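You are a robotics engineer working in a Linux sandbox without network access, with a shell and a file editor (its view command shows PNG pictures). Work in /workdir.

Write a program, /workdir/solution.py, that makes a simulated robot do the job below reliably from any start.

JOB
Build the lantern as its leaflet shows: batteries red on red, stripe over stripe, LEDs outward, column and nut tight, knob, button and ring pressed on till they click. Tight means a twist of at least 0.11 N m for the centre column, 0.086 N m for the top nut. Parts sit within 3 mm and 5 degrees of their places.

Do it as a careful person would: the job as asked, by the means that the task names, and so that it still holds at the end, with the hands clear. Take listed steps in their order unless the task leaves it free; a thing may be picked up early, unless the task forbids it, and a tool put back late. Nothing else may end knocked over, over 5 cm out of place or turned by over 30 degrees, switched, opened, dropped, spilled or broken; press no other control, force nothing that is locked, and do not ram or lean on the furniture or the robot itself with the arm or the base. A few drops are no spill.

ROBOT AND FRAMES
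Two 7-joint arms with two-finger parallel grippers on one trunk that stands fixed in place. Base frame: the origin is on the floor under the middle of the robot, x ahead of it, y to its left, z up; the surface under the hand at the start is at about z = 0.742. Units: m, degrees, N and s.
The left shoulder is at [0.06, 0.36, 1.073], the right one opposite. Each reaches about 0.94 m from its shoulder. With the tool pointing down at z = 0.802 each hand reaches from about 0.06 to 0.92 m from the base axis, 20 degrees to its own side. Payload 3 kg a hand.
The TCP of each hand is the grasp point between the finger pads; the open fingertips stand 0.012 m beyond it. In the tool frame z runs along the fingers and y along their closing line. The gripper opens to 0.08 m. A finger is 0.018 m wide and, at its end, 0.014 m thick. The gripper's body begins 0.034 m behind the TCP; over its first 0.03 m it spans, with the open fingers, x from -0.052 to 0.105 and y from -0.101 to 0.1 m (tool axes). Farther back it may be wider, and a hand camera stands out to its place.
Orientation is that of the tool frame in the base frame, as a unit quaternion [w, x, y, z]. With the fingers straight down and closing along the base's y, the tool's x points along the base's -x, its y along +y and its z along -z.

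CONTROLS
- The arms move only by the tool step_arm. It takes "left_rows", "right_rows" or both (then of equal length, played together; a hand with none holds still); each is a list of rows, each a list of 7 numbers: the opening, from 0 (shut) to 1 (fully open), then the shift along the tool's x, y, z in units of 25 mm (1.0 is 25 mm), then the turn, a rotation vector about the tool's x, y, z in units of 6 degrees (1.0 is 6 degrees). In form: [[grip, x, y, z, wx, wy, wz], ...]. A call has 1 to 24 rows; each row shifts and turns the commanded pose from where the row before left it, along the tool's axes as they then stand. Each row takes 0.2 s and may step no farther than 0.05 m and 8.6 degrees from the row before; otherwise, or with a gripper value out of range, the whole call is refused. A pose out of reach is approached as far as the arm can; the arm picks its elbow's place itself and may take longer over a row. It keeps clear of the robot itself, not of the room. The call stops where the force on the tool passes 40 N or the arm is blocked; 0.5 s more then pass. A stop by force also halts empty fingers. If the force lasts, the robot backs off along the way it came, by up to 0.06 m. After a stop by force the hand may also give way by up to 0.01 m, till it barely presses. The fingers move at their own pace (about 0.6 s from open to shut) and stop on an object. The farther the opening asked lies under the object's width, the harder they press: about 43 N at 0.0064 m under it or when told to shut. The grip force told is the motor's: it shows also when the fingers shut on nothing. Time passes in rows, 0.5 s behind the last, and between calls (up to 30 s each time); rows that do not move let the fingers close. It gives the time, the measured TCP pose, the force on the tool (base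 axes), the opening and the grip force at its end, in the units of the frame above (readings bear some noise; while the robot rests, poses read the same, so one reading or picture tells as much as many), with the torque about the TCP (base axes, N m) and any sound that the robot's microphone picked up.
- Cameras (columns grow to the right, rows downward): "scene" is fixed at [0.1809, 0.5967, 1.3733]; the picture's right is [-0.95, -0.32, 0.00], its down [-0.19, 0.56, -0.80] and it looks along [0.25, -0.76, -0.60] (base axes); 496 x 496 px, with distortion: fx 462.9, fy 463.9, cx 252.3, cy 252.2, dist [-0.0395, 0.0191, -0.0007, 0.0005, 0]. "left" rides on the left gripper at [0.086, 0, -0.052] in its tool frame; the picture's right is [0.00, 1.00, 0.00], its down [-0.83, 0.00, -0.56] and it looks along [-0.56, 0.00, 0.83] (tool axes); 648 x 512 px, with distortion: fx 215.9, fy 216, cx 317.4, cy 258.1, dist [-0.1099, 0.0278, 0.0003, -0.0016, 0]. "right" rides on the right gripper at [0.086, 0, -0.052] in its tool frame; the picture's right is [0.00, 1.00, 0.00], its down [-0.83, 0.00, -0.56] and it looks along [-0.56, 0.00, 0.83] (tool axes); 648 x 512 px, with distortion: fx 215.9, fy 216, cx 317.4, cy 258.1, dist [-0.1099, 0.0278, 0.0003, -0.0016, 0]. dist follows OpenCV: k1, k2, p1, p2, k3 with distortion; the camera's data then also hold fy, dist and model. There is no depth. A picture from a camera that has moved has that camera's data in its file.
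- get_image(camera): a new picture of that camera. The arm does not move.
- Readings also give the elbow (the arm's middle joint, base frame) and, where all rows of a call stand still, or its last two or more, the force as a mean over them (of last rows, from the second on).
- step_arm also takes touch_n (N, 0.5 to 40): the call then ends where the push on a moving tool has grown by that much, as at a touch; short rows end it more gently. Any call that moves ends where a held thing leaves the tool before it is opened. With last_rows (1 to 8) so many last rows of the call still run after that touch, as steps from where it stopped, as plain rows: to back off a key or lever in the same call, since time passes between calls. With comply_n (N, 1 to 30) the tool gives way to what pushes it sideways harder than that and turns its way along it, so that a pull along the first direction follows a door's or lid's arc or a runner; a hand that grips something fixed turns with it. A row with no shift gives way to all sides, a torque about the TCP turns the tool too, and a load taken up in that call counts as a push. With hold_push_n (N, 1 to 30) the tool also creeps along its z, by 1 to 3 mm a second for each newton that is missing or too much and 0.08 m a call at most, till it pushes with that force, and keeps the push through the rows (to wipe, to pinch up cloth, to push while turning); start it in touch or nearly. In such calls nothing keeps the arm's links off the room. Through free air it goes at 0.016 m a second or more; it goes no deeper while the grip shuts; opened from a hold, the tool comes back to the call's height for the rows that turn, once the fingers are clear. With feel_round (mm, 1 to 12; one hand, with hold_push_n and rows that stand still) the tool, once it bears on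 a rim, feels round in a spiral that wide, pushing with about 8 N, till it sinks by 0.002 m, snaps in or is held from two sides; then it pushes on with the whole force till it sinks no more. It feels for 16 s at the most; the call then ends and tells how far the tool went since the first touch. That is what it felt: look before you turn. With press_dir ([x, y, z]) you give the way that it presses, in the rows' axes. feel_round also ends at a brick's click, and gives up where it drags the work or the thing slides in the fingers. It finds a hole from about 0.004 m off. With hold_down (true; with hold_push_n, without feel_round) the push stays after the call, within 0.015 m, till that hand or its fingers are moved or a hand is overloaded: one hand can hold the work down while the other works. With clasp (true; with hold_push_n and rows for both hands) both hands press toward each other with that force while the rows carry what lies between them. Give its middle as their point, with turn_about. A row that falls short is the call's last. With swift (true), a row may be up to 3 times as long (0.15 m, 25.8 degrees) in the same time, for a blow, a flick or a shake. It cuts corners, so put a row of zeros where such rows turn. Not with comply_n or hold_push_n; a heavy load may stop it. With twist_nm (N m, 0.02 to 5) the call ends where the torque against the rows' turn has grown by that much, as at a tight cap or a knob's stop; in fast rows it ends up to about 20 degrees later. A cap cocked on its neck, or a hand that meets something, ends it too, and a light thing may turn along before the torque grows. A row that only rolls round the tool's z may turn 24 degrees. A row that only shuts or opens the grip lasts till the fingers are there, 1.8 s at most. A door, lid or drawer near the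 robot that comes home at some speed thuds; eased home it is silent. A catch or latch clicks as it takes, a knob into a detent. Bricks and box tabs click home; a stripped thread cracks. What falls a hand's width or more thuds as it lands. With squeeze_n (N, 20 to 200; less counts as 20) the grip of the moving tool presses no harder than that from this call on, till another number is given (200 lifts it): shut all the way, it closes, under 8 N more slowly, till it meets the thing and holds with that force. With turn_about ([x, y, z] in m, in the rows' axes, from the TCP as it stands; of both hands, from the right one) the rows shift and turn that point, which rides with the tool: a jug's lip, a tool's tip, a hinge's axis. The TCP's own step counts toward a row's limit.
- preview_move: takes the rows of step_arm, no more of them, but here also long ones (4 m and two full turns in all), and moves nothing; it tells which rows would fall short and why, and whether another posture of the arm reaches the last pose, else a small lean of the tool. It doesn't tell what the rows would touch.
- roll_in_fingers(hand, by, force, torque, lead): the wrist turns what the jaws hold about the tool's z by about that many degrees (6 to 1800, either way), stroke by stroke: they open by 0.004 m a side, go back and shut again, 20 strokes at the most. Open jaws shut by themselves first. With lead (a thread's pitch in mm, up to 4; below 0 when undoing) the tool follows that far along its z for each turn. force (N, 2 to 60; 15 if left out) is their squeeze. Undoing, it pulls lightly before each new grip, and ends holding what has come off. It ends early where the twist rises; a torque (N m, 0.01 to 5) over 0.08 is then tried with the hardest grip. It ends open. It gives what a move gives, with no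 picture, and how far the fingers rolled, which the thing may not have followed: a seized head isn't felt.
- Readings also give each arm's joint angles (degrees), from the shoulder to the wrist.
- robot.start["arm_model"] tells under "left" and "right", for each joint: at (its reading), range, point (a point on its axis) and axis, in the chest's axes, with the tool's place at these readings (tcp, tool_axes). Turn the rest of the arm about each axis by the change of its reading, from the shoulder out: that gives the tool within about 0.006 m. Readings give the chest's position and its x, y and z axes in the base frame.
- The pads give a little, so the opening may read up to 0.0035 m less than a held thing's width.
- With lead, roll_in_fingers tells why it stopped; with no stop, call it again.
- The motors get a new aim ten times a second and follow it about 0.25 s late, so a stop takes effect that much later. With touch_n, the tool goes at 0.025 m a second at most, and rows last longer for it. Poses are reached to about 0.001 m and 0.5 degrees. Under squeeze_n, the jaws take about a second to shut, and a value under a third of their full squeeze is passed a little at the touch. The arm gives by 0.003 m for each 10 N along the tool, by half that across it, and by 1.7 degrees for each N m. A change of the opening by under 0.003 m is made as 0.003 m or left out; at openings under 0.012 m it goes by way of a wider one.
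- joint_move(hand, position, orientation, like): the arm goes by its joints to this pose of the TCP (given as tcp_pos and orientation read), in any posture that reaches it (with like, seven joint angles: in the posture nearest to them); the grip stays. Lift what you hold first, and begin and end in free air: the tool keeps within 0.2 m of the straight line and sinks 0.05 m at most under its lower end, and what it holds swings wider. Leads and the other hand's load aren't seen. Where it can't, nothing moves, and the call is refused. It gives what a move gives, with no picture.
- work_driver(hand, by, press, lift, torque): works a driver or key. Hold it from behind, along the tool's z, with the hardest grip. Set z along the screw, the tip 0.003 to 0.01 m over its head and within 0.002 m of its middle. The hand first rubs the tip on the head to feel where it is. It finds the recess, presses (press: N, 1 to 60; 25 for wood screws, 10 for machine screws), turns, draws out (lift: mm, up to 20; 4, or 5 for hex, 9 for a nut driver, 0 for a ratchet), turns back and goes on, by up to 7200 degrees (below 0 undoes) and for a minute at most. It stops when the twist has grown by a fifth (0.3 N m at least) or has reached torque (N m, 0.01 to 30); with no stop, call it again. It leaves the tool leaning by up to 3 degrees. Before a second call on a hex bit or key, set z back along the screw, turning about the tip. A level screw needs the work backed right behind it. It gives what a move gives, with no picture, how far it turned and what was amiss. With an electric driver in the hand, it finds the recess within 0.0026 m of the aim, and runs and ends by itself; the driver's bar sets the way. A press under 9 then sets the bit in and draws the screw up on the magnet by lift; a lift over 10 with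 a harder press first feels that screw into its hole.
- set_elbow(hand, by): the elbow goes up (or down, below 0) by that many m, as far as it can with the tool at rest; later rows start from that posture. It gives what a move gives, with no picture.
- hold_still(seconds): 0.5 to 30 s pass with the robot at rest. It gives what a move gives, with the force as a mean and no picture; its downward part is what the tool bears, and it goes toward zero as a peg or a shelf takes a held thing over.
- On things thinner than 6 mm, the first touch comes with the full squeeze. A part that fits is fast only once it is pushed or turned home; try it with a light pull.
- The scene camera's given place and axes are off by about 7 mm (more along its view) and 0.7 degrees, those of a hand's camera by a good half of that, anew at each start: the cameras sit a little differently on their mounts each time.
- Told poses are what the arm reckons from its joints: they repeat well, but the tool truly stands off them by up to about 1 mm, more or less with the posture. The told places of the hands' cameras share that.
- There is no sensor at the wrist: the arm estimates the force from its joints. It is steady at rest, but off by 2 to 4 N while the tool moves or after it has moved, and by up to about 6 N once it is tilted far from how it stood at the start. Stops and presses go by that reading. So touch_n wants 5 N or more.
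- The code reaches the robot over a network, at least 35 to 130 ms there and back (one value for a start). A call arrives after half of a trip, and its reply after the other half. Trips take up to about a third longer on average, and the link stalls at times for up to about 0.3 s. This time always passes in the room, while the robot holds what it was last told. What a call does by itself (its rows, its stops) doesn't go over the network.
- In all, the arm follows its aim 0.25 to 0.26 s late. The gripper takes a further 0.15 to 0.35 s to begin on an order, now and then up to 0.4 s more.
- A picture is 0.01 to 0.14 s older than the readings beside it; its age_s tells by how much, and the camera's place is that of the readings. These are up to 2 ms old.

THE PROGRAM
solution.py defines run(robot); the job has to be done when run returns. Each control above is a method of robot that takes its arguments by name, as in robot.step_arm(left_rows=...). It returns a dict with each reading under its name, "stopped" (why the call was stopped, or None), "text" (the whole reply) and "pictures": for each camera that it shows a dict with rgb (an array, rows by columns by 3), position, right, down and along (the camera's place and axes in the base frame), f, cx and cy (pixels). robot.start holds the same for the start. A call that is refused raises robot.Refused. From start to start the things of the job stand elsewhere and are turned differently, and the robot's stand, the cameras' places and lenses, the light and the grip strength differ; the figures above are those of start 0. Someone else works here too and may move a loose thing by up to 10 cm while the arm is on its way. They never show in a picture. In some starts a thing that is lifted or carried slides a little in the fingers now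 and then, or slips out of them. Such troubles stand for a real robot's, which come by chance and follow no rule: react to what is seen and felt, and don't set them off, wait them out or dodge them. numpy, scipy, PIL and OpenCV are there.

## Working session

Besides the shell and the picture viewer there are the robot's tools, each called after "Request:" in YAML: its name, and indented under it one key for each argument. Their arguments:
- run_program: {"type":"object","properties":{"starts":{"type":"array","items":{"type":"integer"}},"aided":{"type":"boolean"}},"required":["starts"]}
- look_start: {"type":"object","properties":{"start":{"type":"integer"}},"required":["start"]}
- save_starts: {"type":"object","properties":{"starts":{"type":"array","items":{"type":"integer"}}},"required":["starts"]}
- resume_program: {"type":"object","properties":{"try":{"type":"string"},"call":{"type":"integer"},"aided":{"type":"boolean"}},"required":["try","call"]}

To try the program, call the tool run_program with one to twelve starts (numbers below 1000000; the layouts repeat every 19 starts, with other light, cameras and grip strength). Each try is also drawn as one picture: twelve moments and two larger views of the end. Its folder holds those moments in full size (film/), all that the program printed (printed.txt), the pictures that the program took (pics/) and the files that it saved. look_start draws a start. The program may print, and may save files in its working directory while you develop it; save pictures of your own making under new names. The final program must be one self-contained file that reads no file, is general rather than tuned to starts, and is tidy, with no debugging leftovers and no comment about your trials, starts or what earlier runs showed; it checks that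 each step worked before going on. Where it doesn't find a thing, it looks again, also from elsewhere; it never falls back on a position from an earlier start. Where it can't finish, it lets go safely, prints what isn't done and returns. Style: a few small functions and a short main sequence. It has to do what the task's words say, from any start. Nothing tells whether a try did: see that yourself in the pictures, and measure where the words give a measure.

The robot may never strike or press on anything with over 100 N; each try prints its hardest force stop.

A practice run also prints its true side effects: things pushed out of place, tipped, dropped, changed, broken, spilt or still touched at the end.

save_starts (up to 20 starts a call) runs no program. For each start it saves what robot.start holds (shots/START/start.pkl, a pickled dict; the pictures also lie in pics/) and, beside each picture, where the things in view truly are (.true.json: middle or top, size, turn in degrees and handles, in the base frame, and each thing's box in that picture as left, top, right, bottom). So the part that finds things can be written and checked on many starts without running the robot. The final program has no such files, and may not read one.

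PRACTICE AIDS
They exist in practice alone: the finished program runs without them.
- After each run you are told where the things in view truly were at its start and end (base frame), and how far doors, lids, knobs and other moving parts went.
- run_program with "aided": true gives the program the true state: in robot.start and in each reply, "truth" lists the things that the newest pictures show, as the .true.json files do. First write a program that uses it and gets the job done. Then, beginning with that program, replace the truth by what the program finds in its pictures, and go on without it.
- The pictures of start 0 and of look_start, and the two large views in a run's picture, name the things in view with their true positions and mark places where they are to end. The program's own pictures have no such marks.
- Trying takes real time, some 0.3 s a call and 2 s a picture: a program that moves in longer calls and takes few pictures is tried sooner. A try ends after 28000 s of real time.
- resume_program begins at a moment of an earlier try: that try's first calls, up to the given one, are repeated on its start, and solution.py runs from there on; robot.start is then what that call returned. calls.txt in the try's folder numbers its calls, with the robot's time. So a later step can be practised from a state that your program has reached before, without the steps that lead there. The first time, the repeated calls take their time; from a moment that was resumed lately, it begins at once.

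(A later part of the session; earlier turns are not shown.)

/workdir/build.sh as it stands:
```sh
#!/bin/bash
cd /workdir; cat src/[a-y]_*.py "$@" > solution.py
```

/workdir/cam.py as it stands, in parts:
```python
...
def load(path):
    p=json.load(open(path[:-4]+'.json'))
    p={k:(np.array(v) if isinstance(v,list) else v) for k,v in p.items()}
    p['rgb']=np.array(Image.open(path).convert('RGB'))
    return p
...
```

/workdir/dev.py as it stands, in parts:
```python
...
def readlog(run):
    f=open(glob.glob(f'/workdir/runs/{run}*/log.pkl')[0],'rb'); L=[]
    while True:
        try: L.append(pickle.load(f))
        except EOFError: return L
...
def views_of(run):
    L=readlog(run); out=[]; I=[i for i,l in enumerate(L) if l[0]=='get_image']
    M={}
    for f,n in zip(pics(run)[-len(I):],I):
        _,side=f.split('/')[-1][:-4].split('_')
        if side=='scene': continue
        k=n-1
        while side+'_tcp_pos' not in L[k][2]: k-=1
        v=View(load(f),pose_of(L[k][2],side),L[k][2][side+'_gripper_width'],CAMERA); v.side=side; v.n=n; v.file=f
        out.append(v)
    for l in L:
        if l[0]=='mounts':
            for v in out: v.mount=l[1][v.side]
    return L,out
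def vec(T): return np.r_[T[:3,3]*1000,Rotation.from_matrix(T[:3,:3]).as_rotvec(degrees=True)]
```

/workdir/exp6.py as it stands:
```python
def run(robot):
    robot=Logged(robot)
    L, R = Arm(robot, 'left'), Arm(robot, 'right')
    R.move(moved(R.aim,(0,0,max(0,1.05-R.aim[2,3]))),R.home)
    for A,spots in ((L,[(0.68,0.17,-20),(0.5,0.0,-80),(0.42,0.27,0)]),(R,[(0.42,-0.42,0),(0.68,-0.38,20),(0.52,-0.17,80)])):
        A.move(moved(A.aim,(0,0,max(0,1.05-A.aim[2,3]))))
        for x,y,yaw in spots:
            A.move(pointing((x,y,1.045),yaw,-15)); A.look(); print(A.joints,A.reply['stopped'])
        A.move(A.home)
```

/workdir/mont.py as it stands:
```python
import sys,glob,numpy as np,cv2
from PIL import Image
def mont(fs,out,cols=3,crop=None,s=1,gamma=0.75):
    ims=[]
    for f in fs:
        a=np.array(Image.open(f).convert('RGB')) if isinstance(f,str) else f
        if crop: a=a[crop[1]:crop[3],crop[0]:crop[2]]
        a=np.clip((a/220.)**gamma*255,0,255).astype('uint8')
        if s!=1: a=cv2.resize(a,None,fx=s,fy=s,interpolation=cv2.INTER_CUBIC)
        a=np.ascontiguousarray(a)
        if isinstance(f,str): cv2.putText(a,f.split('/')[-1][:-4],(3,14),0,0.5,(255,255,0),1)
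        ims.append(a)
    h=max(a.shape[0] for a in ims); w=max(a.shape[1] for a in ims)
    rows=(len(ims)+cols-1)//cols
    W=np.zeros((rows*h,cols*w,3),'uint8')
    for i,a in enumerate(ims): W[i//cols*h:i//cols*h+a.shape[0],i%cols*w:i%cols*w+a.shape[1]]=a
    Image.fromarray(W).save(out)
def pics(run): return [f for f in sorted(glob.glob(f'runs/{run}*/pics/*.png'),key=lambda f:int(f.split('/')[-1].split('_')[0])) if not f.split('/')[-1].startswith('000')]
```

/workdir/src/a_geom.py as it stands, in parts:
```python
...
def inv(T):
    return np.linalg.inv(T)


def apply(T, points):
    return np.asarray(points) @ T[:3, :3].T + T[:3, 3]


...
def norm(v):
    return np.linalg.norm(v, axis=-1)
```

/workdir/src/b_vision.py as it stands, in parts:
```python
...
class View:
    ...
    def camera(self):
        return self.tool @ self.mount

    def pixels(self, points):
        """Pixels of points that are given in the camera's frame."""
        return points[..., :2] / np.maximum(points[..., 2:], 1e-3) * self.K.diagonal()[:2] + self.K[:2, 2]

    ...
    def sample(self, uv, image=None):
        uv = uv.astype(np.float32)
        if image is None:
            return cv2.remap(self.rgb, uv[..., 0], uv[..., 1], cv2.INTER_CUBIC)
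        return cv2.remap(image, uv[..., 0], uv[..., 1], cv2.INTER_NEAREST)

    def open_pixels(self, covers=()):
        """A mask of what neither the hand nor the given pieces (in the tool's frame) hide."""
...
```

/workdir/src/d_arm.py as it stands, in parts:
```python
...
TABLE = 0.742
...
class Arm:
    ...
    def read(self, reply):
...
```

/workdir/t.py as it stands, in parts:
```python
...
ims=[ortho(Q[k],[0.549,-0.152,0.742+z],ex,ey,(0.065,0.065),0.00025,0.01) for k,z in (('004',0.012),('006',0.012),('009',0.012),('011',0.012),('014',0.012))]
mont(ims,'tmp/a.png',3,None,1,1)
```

```bash
cd /workdir && python - <<'EOF'
import re
s=open('dev.py').read()
s=s.replace("""    for l in L:
        if l[0]=='mounts':
            for v in out: v.mount=l[1][v.side]
""","""    for name,n,d in notes(run):
        if name=='mounts':
            for v in out: v.mount=d[v.side]
""")
s+='''def notes(run):
    out=[]
    for g in glob.glob(f'/workdir/runs/{run}*/notes.pkl')[:1]:
        f=open(g,'rb')
        while True:
            try: out.append(pickle.load(f))
            except EOFError: break
    return out
'''
open('dev.py','w').write(s)
from mont import *
mont(pics('009_start20'),'tmp/a.png',3,None,0.9,1)
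EOF
```

```text
(no output)
```

View /workdir/tmp/a.png

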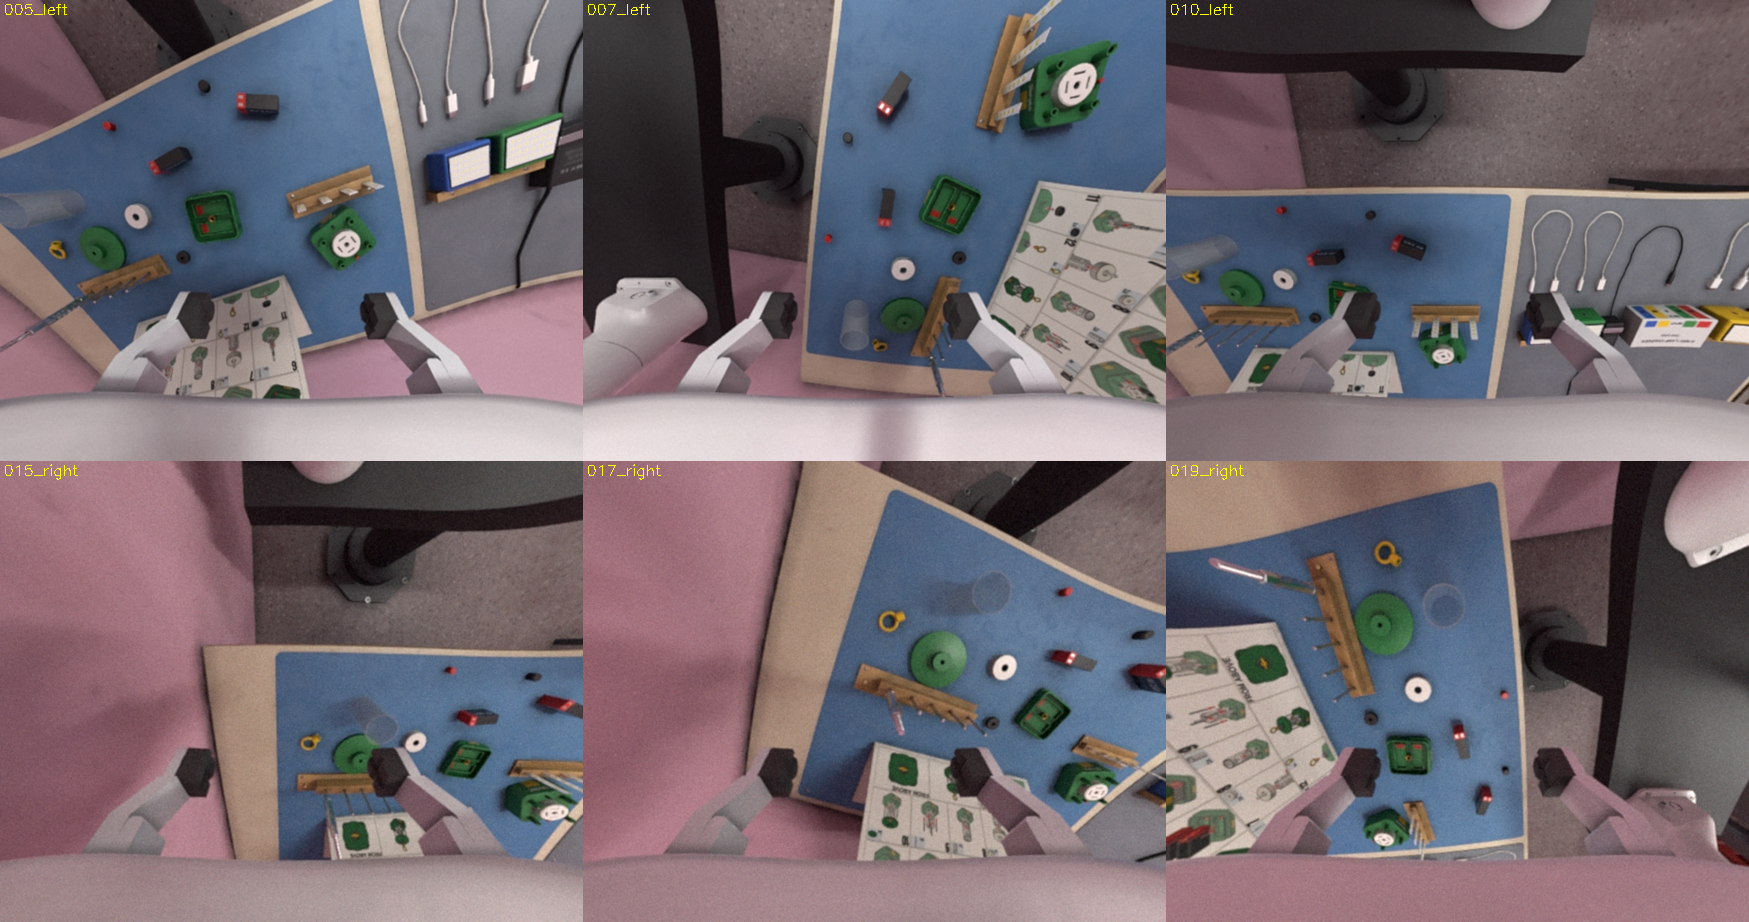

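```bash
cd /workdir && sed -i 's/\[(0.68,0.17,-20),(0.5,0.0,-80),(0.42,0.27,0)\]/[(0.72,0.16,-20),(0.52,-0.05,-80),(0.50,0.22,0)]/; s/\[(0.42,-0.42,0),(0.68,-0.38,20),(0.52,-0.17,80)\]/[(0.50,-0.37,0),(0.72,-0.37,20),(0.55,-0.10,80)]/; s/; print(A.joints,A.reply\[.stopped.\])//' exp6.py && ./build.sh logrobot.py exp6.py && cat exp6.py
```

```text
def run(robot):
    robot=Logged(robot)
    L, R = Arm(robot, 'left'), Arm(robot, 'right')
    R.move(moved(R.aim,(0,0,max(0,1.05-R.aim[2,3]))),R.home)
    for A,spots in ((L,[(0.72,0.16,-20),(0.52,-0.05,-80),(0.50,0.22,0)]),(R,[(0.50,-0.37,0),(0.72,-0.37,20),(0.55,-0.10,80)])):
        A.move(moved(A.aim,(0,0,max(0,1.05-A.aim[2,3]))))
        for x,y,yaw in spots:
            A.move(pointing((x,y,1.045),yaw,-15)); A.look()
        A.move(A.home)
```

Request:
run_program:
  starts: [21,22,23,24,25,26,27,28,30,35]
  aided: true

```text
start 21: the program ran to its end; ended at 28 s after 17 calls; force stops 2, the hardest at 68 N; side effects: none; picture: runs/010_start21/film.png
truly, at the start (base frame, m): lantern base middle [0.542, 0.048, 0.752], turned -174.0 degrees; battery middle [0.373, 0.167, 0.759], turned 58.0 degrees; battery middle [0.657, 0.281, 0.759], turned -91.0 degrees; lantern deck middle [0.475, 0.336, 0.768], turned 22.0 degrees; led board middle [0.591, 0.368, 0.783], turned -90.0 degrees; led board middle [0.589, 0.326, 0.783], turned -90.0 degrees; led board middle [0.589, 0.284, 0.783], turned -90.0 degrees; led board middle [0.589, 0.242, 0.783], turned -90.0 degrees; guard rod middle [0.615, -0.11, 0.794], turned -90.0 degrees; guard rod middle [0.615, -0.152, 0.794], turned -90.0 degrees; guard rod middle [0.615, -0.194, 0.794], turned -90.0 degrees; guard rod middle [0.615, -0.236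, 0.794], turned -90.0 degrees; board retainer middle [0.568, 0.185, 0.749], turned -175.0 degrees; clear globe middle [0.385, -0.036, 0.788], turned -101.0 degrees; lantern hood middle [0.391, -0.298, 0.756], turned 105.0 degrees; dimmer knob middle [0.688, 0.35, 0.749], turned 12.0 degrees
truly, at the end (base frame, m): lantern base middle [0.542, 0.048, 0.752], turned -174.0 degrees; battery middle [0.373, 0.167, 0.759], turned 58.0 degrees; battery middle [0.657, 0.281, 0.759], turned -91.0 degrees; lantern deck middle [0.475, 0.336, 0.768], turned 22.0 degrees; led board middle [0.591, 0.368, 0.783], turned -90.0 degrees; led board middle [0.589, 0.326, 0.783], turned -90.0 degrees; led board middle [0.589, 0.284, 0.783], turned -90.0 degrees; led board middle [0.589, 0.242, 0.783], turned -90.0 degrees; guard rod middle [0.615, -0.11, 0.794], turned -90.0 degrees; guard rod middle [0.615, -0.152, 0.794], turned -90.0 degrees; guard rod middle [0.615, -0.194, 0.794], turned -90.0 degrees; guard rod middle [0.615, -0.236, 0.794], turned -90.0 degrees; board retainer middle [0.568, 0.185, 0.749], turned -175.0 degrees; clear globe middle [0.385, -0.036, 0.788], turned -101.0 degrees; lantern hood middle [0.391, -0.298, 0.756], turned 105.0 degrees; dimmer knob middle [0.688, 0.35, 0.749], turned 12.0 degrees

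start 22: the program ran to its end; ended at 27 s after 17 calls; force stops 2, the hardest at 68 N; side effects: none; picture: runs/010_start22/film.png
truly, at the start (base frame, m): lantern base middle [0.537, -0.002, 0.752], turned -94.0 degrees; battery middle [0.6, 0.294, 0.759], turned -109.0 degrees; battery middle [0.394, 0.366, 0.759], turned -92.0 degrees; lantern deck middle [0.403, 0.192, 0.768], turned 103.0 degrees; led board middle [0.541, 0.368, 0.783], turned -90.0 degrees; led board middle [0.539, 0.326, 0.783], turned -90.0 degrees; led board middle [0.539, 0.284, 0.783], turned -90.0 degrees; led board middle [0.539, 0.242, 0.783], turned -90.0 degrees; guard rod middle [0.565, -0.11, 0.794], turned -90.0 degrees; guard rod middle [0.565, -0.152, 0.794], turned -90.0 degrees; guard rod middle [0.565, -0.194, 0.794], turned -90.0 degrees; guard rod middle [0.565, -0.236, 0.794], turned -90.0 degrees; board retainer middle [0.455, -0.24, 0.749], turned -167.0 degrees; clear globe middle [0.478, -0.136, 0.788], turned 70.0 degrees; lantern hood middle [0.307, -0.376, 0.756], turned 146.0 degrees; dimmer knob middle [0.293, -0.139, 0.749], turned 123.0 degrees
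truly, at the end (base frame, m): lantern base middle [0.537, -0.002, 0.752], turned -94.0 degrees; battery middle [0.6, 0.294, 0.759], turned -109.0 degrees; battery middle [0.394, 0.366, 0.759], turned -92.0 degrees; lantern deck middle [0.403, 0.192, 0.768], turned 103.0 degrees; led board middle [0.541, 0.368, 0.783], turned -90.0 degrees; led board middle [0.539, 0.326, 0.783], turned -90.0 degrees; led board middle [0.539, 0.284, 0.783], turned -90.0 degrees; led board middle [0.539, 0.242, 0.783], turned -90.0 degrees; guard rod middle [0.565, -0.11, 0.794], turned -90.0 degrees; guard rod middle [0.565, -0.152, 0.794], turned -90.0 degrees; guard rod middle [0.565, -0.194, 0.794], turned -90.0 degrees; guard rod middle [0.565, -0.236, 0.794], turned -90.0 degrees; board retainer middle [0.455, -0.24, 0.749], turned -167.0 degrees; clear globe middle [0.478, -0.136, 0.788], turned 70.0 degrees; lantern hood middle [0.307, -0.376, 0.756], turned 146.0 degrees; dimmer knob middle [0.293, -0.139, 0.749], turned 123.0 degrees

start 23: the program ran to its end; ended at 27 s after 17 calls; force stops 0; side effects: none; picture: runs/010_start23/film.png
truly, at the start (base frame, m): lantern base middle [0.608, -0.124, 0.752], turned -2.0 degrees; battery middle [0.437, -0.282, 0.759], turned 40.0 degrees; battery middle [0.533, 0.234, 0.759], turned 112.0 degrees; lantern deck middle [0.415, 0.088, 0.768], turned -37.0 degrees; led board middle [0.591, 0.218, 0.783], turned -90.0 degrees; led board middle [0.589, 0.176, 0.783], turned -90.0 degrees; led board middle [0.589, 0.134, 0.783], turned -90.0 degrees; led board middle [0.589, 0.092, 0.783], turned -90.0 degrees; guard rod middle [0.615, -0.26, 0.794], turned -90.0 degrees; guard rod middle [0.615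, -0.302, 0.794], turned -90.0 degrees; guard rod middle [0.615, -0.344, 0.794], turned -90.0 degrees; guard rod middle [0.615, -0.386, 0.794], turned -90.0 degrees; board retainer middle [0.509, -0.21, 0.749], turned 6.0 degrees; clear globe middle [0.347, -0.197, 0.788], turned 22.0 degrees; lantern hood middle [0.507, -0.543, 0.756], turned 102.0 degrees; dimmer knob middle [0.498, -0.278, 0.749], turned 103.0 degrees
truly, at the end (base frame, m): lantern base middle [0.608, -0.124, 0.752], turned -2.0 degrees; battery middle [0.437, -0.282, 0.759], turned 40.0 degrees; battery middle [0.533, 0.234, 0.759], turned 112.0 degrees; lantern deck middle [0.415, 0.088, 0.768], turned -37.0 degrees; led board middle [0.591, 0.218, 0.783], turned -90.0 degrees; led board middle [0.589, 0.176, 0.783], turned -90.0 degrees; led board middle [0.589, 0.134, 0.783], turned -90.0 degrees; led board middle [0.589, 0.092, 0.783], turned -90.0 degrees; guard rod middle [0.615, -0.26, 0.794], turned -90.0 degrees; guard rod middle [0.615, -0.302, 0.794], turned -90.0 degrees; guard rod middle [0.615, -0.344, 0.794], turned -90.0 degrees; guard rod middle [0.615, -0.386, 0.794], turned -90.0 degrees; board retainer middle [0.509, -0.21, 0.749], turned 6.0 degrees; clear globe middle [0.347, -0.197, 0.788], turned 22.0 degrees; lantern hood middle [0.507, -0.543, 0.756], turned 102.0 degrees; dimmer knob middle [0.498, -0.278, 0.749], turned 103.0 degrees

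start 24: the program ran to its end; ended at 27 s after 17 calls; force stops 0; side effects: none; picture: runs/010_start24/film.png
truly, at the start (base frame, m): lantern base middle [0.572, -0.14, 0.752], turned 79.0 degrees; battery middle [0.487, 0.314, 0.759], turned -52.0 degrees; battery middle [0.66, -0.028, 0.759], turned 9.0 degrees; lantern deck middle [0.533, 0.166, 0.768], turned -168.0 degrees; led board middle [0.641, 0.318, 0.783], turned -90.0 degrees; led board middle [0.639, 0.276, 0.783], turned -90.0 degrees; led board middle [0.639, 0.234, 0.783], turned -90.0 degrees; led board middle [0.639, 0.192, 0.783], turned -90.0 degrees; guard rod middle [0.665, -0.16, 0.794], turned -90.0 degrees; guard rod middle [0.665, -0.202, 0.794], turned -90.0 degrees; guard rod middle [0.665, -0.244, 0.794], turned -90.0 degrees; guard rod middle [0.665, -0.286, 0.794], turned -90.0 degrees; board retainer middle [0.583, -0.326, 0.749], turned -125.0 degrees; clear globe middle [0.56, 0.016, 0.788], turned -141.0 degrees; lantern hood middle [0.452, -0.355, 0.756], turned 115.0 degrees; dimmer knob middle [0.456, 0.046, 0.749], turned -85.0 degrees
truly, at the end (base frame, m): lantern base middle [0.572, -0.14, 0.752], turned 79.0 degrees; battery middle [0.487, 0.314, 0.759], turned -52.0 degrees; battery middle [0.66, -0.028, 0.759], turned 9.0 degrees; lantern deck middle [0.533, 0.166, 0.768], turned -168.0 degrees; led board middle [0.641, 0.318, 0.783], turned -90.0 degrees; led board middle [0.639, 0.276, 0.783], turned -90.0 degrees; led board middle [0.639, 0.234, 0.783], turned -90.0 degrees; led board middle [0.639, 0.192, 0.783], turned -90.0 degrees; guard rod middle [0.665, -0.16, 0.794], turned -90.0 degrees; guard rod middle [0.665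, -0.202, 0.794], turned -90.0 degrees; guard rod middle [0.665, -0.244, 0.794], turned -90.0 degrees; guard rod middle [0.665, -0.286, 0.794], turned -90.0 degrees; board retainer middle [0.583, -0.326, 0.749], turned -125.0 degrees; clear globe middle [0.56, 0.016, 0.788], turned -141.0 degrees; lantern hood middle [0.452, -0.355, 0.756], turned 115.0 degrees; dimmer knob middle [0.456, 0.046, 0.749], turned -85.0 degrees

start 25: the program ran to its end; ended at 27 s after 17 calls; force stops 2, the hardest at 54 N; side effects: none; picture: runs/010_start25/film.png
truly, at the start (base frame, m): lantern base middle [0.568, 0.074, 0.752], turned 123.0 degrees; battery middle [0.319, 0.088, 0.759], turned -118.0 degrees; battery middle [0.442, 0.045, 0.759], turned 8.0 degrees; lantern deck middle [0.343, 0.33, 0.768], turned -24.0 degrees; led board middle [0.541, 0.368, 0.783], turned -90.0 degrees; led board middle [0.539, 0.326, 0.783], turned -90.0 degrees; led board middle [0.539, 0.284, 0.783], turned -90.0 degrees; led board middle [0.539, 0.242, 0.783], turned -90.0 degrees; guard rod middle [0.565, -0.11, 0.794], turned -90.0 degrees; guard rod middle [0.565, -0.152, 0.794], turned -90.0 degrees; guard rod middle [0.565, -0.194, 0.794], turned -90.0 degrees; guard rod middle [0.565, -0.236, 0.794], turned -90.0 degrees; board retainer middle [0.496, -0.054, 0.749], turned 85.0 degrees; clear globe middle [0.392, -0.16, 0.788], turned -157.0 degrees; lantern hood middle [0.339, -0.334, 0.756], turned 37.0 degrees; dimmer knob middle [0.436, 0.097, 0.749], turned 47.0 degrees
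truly, at the end (base frame, m): lantern base middle [0.568, 0.074, 0.752], turned 123.0 degrees; battery middle [0.319, 0.088, 0.759], turned -118.0 degrees; battery middle [0.442, 0.045, 0.759], turned 8.0 degrees; lantern deck middle [0.343, 0.33, 0.768], turned -24.0 degrees; led board middle [0.541, 0.368, 0.783], turned -90.0 degrees; led board middle [0.539, 0.326, 0.783], turned -90.0 degrees; led board middle [0.539, 0.284, 0.783], turned -90.0 degrees; led board middle [0.539, 0.242, 0.783], turned -90.0 degrees; guard rod middle [0.565, -0.11, 0.794], turned -90.0 degrees; guard rod middle [0.565, -0.152, 0.794], turned -90.0 degrees; guard rod middle [0.565, -0.194, 0.794], turned -90.0 degrees; guard rod middle [0.565, -0.236, 0.794], turned -90.0 degrees; board retainer middle [0.496, -0.054, 0.749], turned 85.0 degrees; clear globe middle [0.392, -0.16, 0.788], turned -157.0 degrees; lantern hood middle [0.339, -0.334, 0.756], turned 37.0 degrees; dimmer knob middle [0.436, 0.097, 0.749], turned 47.0 degrees

start 26: the program ran to its end; ended at 27 s after 17 calls; force stops 0; side effects: none; picture: runs/010_start26/film.png
truly, at the start (base frame, m): lantern base middle [0.482, -0.254, 0.752], turned 3.0 degrees; battery middle [0.624, -0.018, 0.759], turned -82.0 degrees; battery middle [0.703, 0.173, 0.759], turned -28.0 degrees; lantern deck middle [0.489, -0.002, 0.768], turned -63.0 degrees; led board middle [0.591, 0.168, 0.783], turned -90.0 degrees; led board middle [0.589, 0.126, 0.783], turned -90.0 degrees; led board middle [0.589, 0.084, 0.783], turned -90.0 degrees; led board middle [0.589, 0.042, 0.783], turned -90.0 degrees; guard rod middle [0.615, -0.31, 0.794], turned -90.0 degrees; guard rod middle [0.615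, -0.352, 0.794], turned -90.0 degrees; guard rod middle [0.615, -0.394, 0.794], turned -90.0 degrees; guard rod middle [0.615, -0.436, 0.794], turned -90.0 degrees; board retainer middle [0.364, -0.51, 0.749], turned -101.0 degrees; clear globe middle [0.717, -0.551, 0.788], turned 79.0 degrees; lantern hood middle [0.5, -0.482, 0.756], turned 111.0 degrees; dimmer knob middle [0.345, 0.119, 0.749], turned 142.0 degrees
truly, at the end (base frame, m): lantern base middle [0.482, -0.254, 0.752], turned 3.0 degrees; battery middle [0.624, -0.018, 0.759], turned -82.0 degrees; battery middle [0.703, 0.173, 0.759], turned -28.0 degrees; lantern deck middle [0.489, -0.002, 0.768], turned -63.0 degrees; led board middle [0.591, 0.168, 0.783], turned -90.0 degrees; led board middle [0.589, 0.126, 0.783], turned -90.0 degrees; led board middle [0.589, 0.084, 0.783], turned -90.0 degrees; led board middle [0.589, 0.042, 0.783], turned -90.0 degrees; guard rod middle [0.615, -0.31, 0.794], turned -90.0 degrees; guard rod middle [0.615, -0.352, 0.794], turned -90.0 degrees; guard rod middle [0.615, -0.394, 0.794], turned -90.0 degrees; guard rod middle [0.615, -0.436, 0.794], turned -90.0 degrees; board retainer middle [0.364, -0.51, 0.749], turned -101.0 degrees; clear globe middle [0.717, -0.551, 0.788], turned 79.0 degrees; lantern hood middle [0.5, -0.482, 0.756], turned 111.0 degrees; dimmer knob middle [0.345, 0.119, 0.749], turned 142.0 degrees

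start 27: the program ran to its end; ended at 27 s after 17 calls; force stops 0; side effects: none; picture: runs/010_start27/film.png
truly, at the start (base frame, m): lantern base middle [0.421, -0.291, 0.752], turned -173.0 degrees; battery middle [0.581, 0.196, 0.759], turned -86.0 degrees; battery middle [0.597, -0.089, 0.759], turned 43.0 degrees; lantern deck middle [0.425, 0.178, 0.768], turned 161.0 degrees; led board middle [0.541, 0.168, 0.783], turned -90.0 degrees; led board middle [0.539, 0.126, 0.783], turned -90.0 degrees; led board middle [0.539, 0.084, 0.783], turned -90.0 degrees; led board middle [0.539, 0.042, 0.783], turned -90.0 degrees; guard rod middle [0.565, -0.31, 0.794], turned -90.0 degrees; guard rod middle [0.565, -0.352, 0.794], turned -90.0 degrees; guard rod middle [0.565, -0.394, 0.794], turned -90.0 degrees; guard rod middle [0.565, -0.436, 0.794], turned -90.0 degrees; board retainer middle [0.301, -0.329, 0.749], turned -176.0 degrees; clear globe middle [0.419, -0.443, 0.788], turned -66.0 degrees; lantern hood middle [0.294, -0.455, 0.756], turned 104.0 degrees; dimmer knob middle [0.463, 0.058, 0.749], turned -23.0 degrees
truly, at the end (base frame, m): lantern base middle [0.421, -0.291, 0.752], turned -173.0 degrees; battery middle [0.581, 0.196, 0.759], turned -86.0 degrees; battery middle [0.597, -0.089, 0.759], turned 43.0 degrees; lantern deck middle [0.425, 0.178, 0.768], turned 161.0 degrees; led board middle [0.541, 0.168, 0.783], turned -90.0 degrees; led board middle [0.539, 0.126, 0.783], turned -90.0 degrees; led board middle [0.539, 0.084, 0.783], turned -90.0 degrees; led board middle [0.539, 0.042, 0.783], turned -90.0 degrees; guard rod middle [0.565, -0.31, 0.794], turned -90.0 degrees; guard rod middle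 [0.565, -0.352, 0.794], turned -90.0 degrees; guard rod middle [0.565, -0.394, 0.794], turned -90.0 degrees; guard rod middle [0.565, -0.436, 0.794], turned -90.0 degrees; board retainer middle [0.301, -0.329, 0.749], turned -176.0 degrees; clear globe middle [0.419, -0.443, 0.788], turned -66.0 degrees; lantern hood middle [0.294, -0.455, 0.756], turned 104.0 degrees; dimmer knob middle [0.463, 0.058, 0.749], turned -23.0 degrees

start 28: the program ran to its end; ended at 27 s after 17 calls; force stops 0; side effects: none; picture: runs/010_start28/film.png
truly, at the start (base frame, m): lantern base middle [0.608, -0.043, 0.752], turned -124.0 degrees; battery middle [0.427, 0.146, 0.759], turned 112.0 degrees; battery middle [0.692, 0.321, 0.759], turned 127.0 degrees; lantern deck middle [0.542, 0.314, 0.768], turned -85.0 degrees; led board middle [0.641, 0.318, 0.783], turned -90.0 degrees; led board middle [0.639, 0.276, 0.783], turned -90.0 degrees; led board middle [0.639, 0.234, 0.783], turned -90.0 degrees; led board middle [0.639, 0.192, 0.783], turned -90.0 degrees; guard rod middle [0.665, -0.16, 0.794], turned -90.0 degrees; guard rod middle [0.665, -0.202, 0.794], turned -90.0 degrees; guard rod middle [0.665, -0.244, 0.794], turned -90.0 degrees; guard rod middle [0.665, -0.286, 0.794], turned -90.0 degrees; board retainer middle [0.405, -0.38, 0.749], turned -22.0 degrees; clear globe middle [0.758, -0.375, 0.788], turned -141.0 degrees; lantern hood middle [0.53, -0.299, 0.756], turned -60.0 degrees; dimmer knob middle [0.701, -0.214, 0.749], turned -146.0 degrees
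truly, at the end (base frame, m): lantern base middle [0.608, -0.043, 0.752], turned -124.0 degrees; battery middle [0.427, 0.146, 0.759], turned 112.0 degrees; battery middle [0.692, 0.321, 0.759], turned 127.0 degrees; lantern deck middle [0.542, 0.314, 0.768], turned -85.0 degrees; led board middle [0.641, 0.318, 0.783], turned -90.0 degrees; led board middle [0.639, 0.276, 0.783], turned -90.0 degrees; led board middle [0.639, 0.234, 0.783], turned -90.0 degrees; led board middle [0.639, 0.192, 0.783], turned -90.0 degrees; guard rod middle [0.665, -0.16, 0.794], turned -90.0 degrees; guard rod middle [0.665, -0.202, 0.794], turned -90.0 degrees; guard rod middle [0.665, -0.244, 0.794], turned -90.0 degrees; guard rod middle [0.665, -0.286, 0.794], turned -90.0 degrees; board retainer middle [0.405, -0.38, 0.749], turned -22.0 degrees; clear globe middle [0.758, -0.375, 0.788], turned -141.0 degrees; lantern hood middle [0.53, -0.299, 0.756], turned -60.0 degrees; dimmer knob middle [0.701, -0.214, 0.749], turned -146.0 degrees

start 30: the program ran to its end; ended at 27 s after 17 calls; force stops 2, the hardest at 49 N; side effects: none; picture: runs/010_start30/film.png
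truly, at the start (base frame, m): lantern base middle [0.496, -0.038, 0.752], turned -136.0 degrees; battery middle [0.595, 0.114, 0.759], turned 111.0 degrees; battery middle [0.65, 0.341, 0.759], turned 1.0 degrees; lantern deck middle [0.415, 0.344, 0.768], turned -157.0 degrees; led board middle [0.591, 0.368, 0.783], turned -90.0 degrees; led board middle [0.589, 0.326, 0.783], turned -90.0 degrees; led board middle [0.589, 0.284, 0.783], turned -90.0 degrees; led board middle [0.589, 0.242, 0.783], turned -90.0 degrees; guard rod middle [0.615, -0.11, 0.794], turned -90.0 degrees; guard rod middle [0.615, -0.152, 0.794], turned -90.0 degrees; guard rod middle [0.615, -0.194, 0.794], turned -90.0 degrees; guard rod middle [0.615, -0.236, 0.794], turned -90.0 degrees; board retainer middle [0.339, -0.23, 0.749], turned -111.0 degrees; clear globe middle [0.438, -0.187, 0.788], turned 94.0 degrees; lantern hood middle [0.433, -0.356, 0.756], turned 87.0 degrees; dimmer knob middle [0.374, -0.148, 0.749], turned -176.0 degrees
truly, at the end (base frame, m): lantern base middle [0.496, -0.038, 0.752], turned -136.0 degrees; battery middle [0.595, 0.114, 0.759], turned 111.0 degrees; battery middle [0.65, 0.341, 0.759], turned 1.0 degrees; lantern deck middle [0.415, 0.344, 0.768], turned -157.0 degrees; led board middle [0.591, 0.368, 0.783], turned -90.0 degrees; led board middle [0.589, 0.326, 0.783], turned -90.0 degrees; led board middle [0.589, 0.284, 0.783], turned -90.0 degrees; led board middle [0.589, 0.242, 0.783], turned -90.0 degrees; guard rod middle [0.615, -0.11, 0.794], turned -90.0 degrees; guard rod middle [0.615, -0.152, 0.794], turned -90.0 degrees; guard rod middle [0.615, -0.194, 0.794], turned -90.0 degrees; guard rod middle [0.615, -0.236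, 0.794], turned -90.0 degrees; board retainer middle [0.339, -0.23, 0.749], turned -111.0 degrees; clear globe middle [0.438, -0.187, 0.788], turned 94.0 degrees; lantern hood middle [0.433, -0.356, 0.756], turned 87.0 degrees; dimmer knob middle [0.374, -0.148, 0.749], turned -176.0 degrees

start 35: the program ran to its end; ended at 27 s after 17 calls; force stops 0; side effects: none; picture: runs/010_start35/film.png
truly, at the start (base frame, m): lantern base middle [0.713, -0.131, 0.752], turned -12.0 degrees; battery middle [0.469, 0.087, 0.759], turned -90.0 degrees; battery middle [0.831, 0.127, 0.759], turned -142.0 degrees; lantern deck middle [0.565, 0.047, 0.768], turned -11.0 degrees; led board middle [0.691, 0.218, 0.783], turned -90.0 degrees; led board middle [0.689, 0.176, 0.783], turned -90.0 degrees; led board middle [0.689, 0.134, 0.783], turned -90.0 degrees; led board middle [0.689, 0.092, 0.783], turned -90.0 degrees; guard rod middle [0.715, -0.26, 0.794], turned -90.0 degrees; guard rod middle [0.715, -0.302, 0.794], turned -90.0 degrees; guard rod middle [0.715, -0.344, 0.794], turned -90.0 degrees; guard rod middle [0.715, -0.386, 0.794], turned -90.0 degrees; board retainer middle [0.569, -0.149, 0.749], turned -55.0 degrees; clear globe middle [0.782, -0.516, 0.788], turned 71.0 degrees; lantern hood middle [0.553, -0.516, 0.756], turned -174.0 degrees; dimmer knob middle [0.767, -0.252, 0.749], turned -130.0 degrees
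truly, at the end (base frame, m): lantern base middle [0.713, -0.131, 0.752], turned -12.0 degrees; battery middle [0.469, 0.087, 0.759], turned -90.0 degrees; battery middle [0.831, 0.127, 0.759], turned -142.0 degrees; lantern deck middle [0.565, 0.047, 0.768], turned -11.0 degrees; led board middle [0.691, 0.218, 0.783], turned -90.0 degrees; led board middle [0.689, 0.176, 0.783], turned -90.0 degrees; led board middle [0.689, 0.134, 0.783], turned -90.0 degrees; led board middle [0.689, 0.092, 0.783], turned -90.0 degrees; guard rod middle [0.715, -0.26, 0.794], turned -90.0 degrees; guard rod middle [0.715, -0.302, 0.794], turned -90.0 degrees; guard rod middle [0.715, -0.344, 0.794], turned -90.0 degrees; guard rod middle [0.715, -0.386, 0.794], turned -90.0 degrees; board retainer middle [0.569, -0.149, 0.749], turned -55.0 degrees; clear globe middle [0.782, -0.516, 0.788], turned 71.0 degrees; lantern hood middle [0.553, -0.516, 0.756], turned -174.0 degrees; dimmer knob middle [0.767, -0.252, 0.749], turned -130.0 degrees
```

```bash
cd /workdir && cat > t.py <<'EOF'
from dev import *
for r in ('010_start21','010_start25'):
    L=readlog(r)
    for i,l in enumerate(L):
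        if l[2].get('stopped'):
            d=l[2]; print(r,i,list(l[1]),d['stopped'],d['left_tcp_pos'],d['right_tcp_pos'],d['left_force'],d['right_force'],d['right_joint angles'],d['right_elbow'])
EOF
python t.py; python -c "
from mont import *
mont(sorted(glob.glob('runs/010_start21/film/*'))[:3]+pics('010_start21')[3:],'tmp/a.png',3,None,0.8,1)"
```

```text
010_start21 1 ['right_rows'] stopped in row 15 (right hand): the force on the tool passed its limit at 57 N (the readings are from after the stop); the commanded pose is now the measured one [0.5382, 0.268, 1.0403] [0.3642, -0.449, 1.0954] [1.9, -1.8, 1.6] [2.2, 4.4, 0.0] [-2.0, -45.0, -12.5, 154.0, -9.1, 70.5, 5.1] [-0.1071, -0.372, 1.3529]
010_start21 17 ['right_rows'] stopped in row 15 (right hand): the force on the tool passed its limit at 68 N (the readings are from after the stop); the commanded pose is now the measured one [0.3401, 0.4793, 1.0999] [0.356, -0.4485, 1.0963] [1.0, 0.9, -0.9] [3.8, 4.3, 0.0] [-5.2, -45.8, -10.1, 154.4, -7.0, 71.8, -2.1] [-0.111, -0.359, 1.3521]
010_start25 1 ['right_rows'] stopped in row 13 (right hand): the force on the tool passed its limit at 54 N (the readings are from after the stop); the commanded pose is now the measured one [0.527, 0.3308, 1.0167] [0.3665, -0.4486, 1.0986] [0.1, 0.3, 0.0] [1.9, 3.5, 1.0] [-4.5, -44.5, -10.3, 153.6, -7.1, 70.2, 2.8] [-0.1041, -0.3619, 1.355]
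010_start25 17 ['right_rows'] stopped in row 15 (right hand): the force on the tool passed its limit at 48 N (the readings are from after the stop); the commanded pose is now the measured one [0.3407, 0.4798, 1.1004] [0.3585, -0.4483, 1.0952] [0.2, 0.7, -0.4] [1.6, -0.6, 1.1] [-8.8, -45.0, -6.8, 154.4, -4.7, 71.1, -4.1] [-0.1049, -0.3438, 1.3539]
```

View /workdir/tmp/a.png

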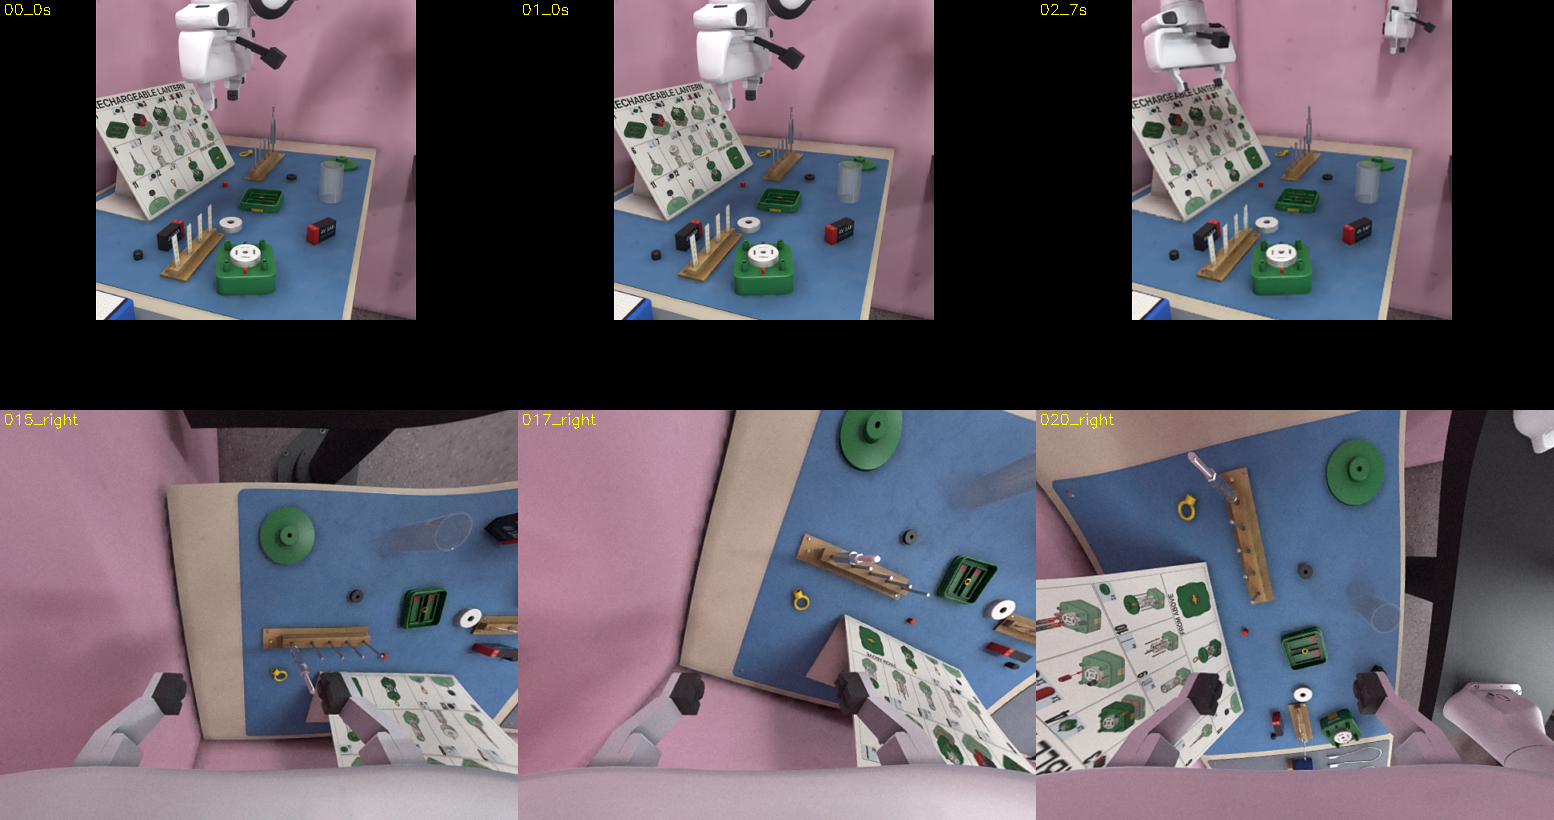

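```bash
cd /workdir && cat > t.py <<'EOF'
from dev import *
RUNS=sorted(d.split('/')[-1] for d in glob.glob('runs/009_*')+glob.glob('runs/010_*'))
CELL=0.002
GX,GY=np.arange(0.18,1.06,CELL),np.arange(-0.68,0.56,CELL)
def ortho(v,h):
    P=np.stack([*np.meshgrid(GX,GY,indexing='ij'),np.full((len(GX),len(GY)),TABLE+h)],-1)
    c=apply(inv(v.camera),P); uv=v.pixels(c)
    w=v.sample(uv,v.open_pixels())*(c[...,2]>0.02)*((v.camera[2,3]-TABLE-h)/norm(c))**6/norm(c)**2
    return v.sample(uv),w
ims=[]
for r in RUNS:
    L,V=views_of(r); S=0;W=0;ms=[]
    for v in V:
        rgb,w=ortho(v,0)
        blue=(rgb[...,2]>1.35*rgb[...,0])&(rgb[...,2]>1.1*rgb[...,1])&(w>0.1*w.max())
        m=np.median(rgb[blue],0); ms.append(m.round().astype(int).tolist())
        S=S+(rgb*[70,105,150]/m)*(w**2)[...,None]; W=W+w**2
    print(r,ms)
    ims.append(np.clip(S/(W[...,None]+1e-9),0,255).astype('uint8')[::-1,::-1])
mont(ims,'tmp/a.png',3,None,1,1)
EOF
python t.py
```

```text
009_start19 [[65, 85, 107], [65, 85, 106], [59, 76, 97], [69, 93, 123], [62, 83, 109], [66, 90, 117]]
009_start20 [[62, 81, 106], [62, 82, 108], [58, 76, 101], [67, 84, 108], [67, 84, 107], [70, 89, 114]]
010_start21 [[59, 79, 102], [57, 77, 100], [59, 80, 104], [64, 85, 114], [68, 90, 121], [69, 91, 122]]
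010_start22 [[63, 87, 113], [56, 76, 99], [63, 87, 113], [59, 81, 110], [59, 80, 106], [64, 89, 119]]
010_start23 [[55, 75, 97], [61, 82, 104], [64, 87, 113], [67, 89, 112], [60, 79, 99], [67, 90, 112]]
010_start24 [[61, 82, 104], [58, 78, 100], [61, 83, 106], [62, 82, 107], [65, 85, 110], [66, 87, 112]]
010_start25 [[75, 104, 139], [58, 78, 105], [77, 107, 142], [69, 92, 122], [68, 91, 120], [62, 85, 112]]
010_start26 [[62, 81, 107], [58, 78, 102], [61, 81, 107], [70, 94, 125], [65, 87, 117], [74, 100, 133]]
010_start27 [[60, 81, 111], [65, 88, 118], [63, 87, 119], [76, 104, 137], [78, 106, 139], [97, 132, 172]]
010_start28 [[57, 79, 104], [52, 74, 98], [52, 73, 97], [64, 87, 115], [59, 79, 105], [65, 89, 117]]
010_start30 [[65, 90, 120], [59, 81, 109], [63, 89, 120], [65, 87, 114], [63, 84, 112], [61, 82, 109]]
010_start35 [[68, 89, 117], [80, 107, 138], [67, 89, 117], [69, 92, 120], [61, 82, 106], [66, 89, 115]]
```

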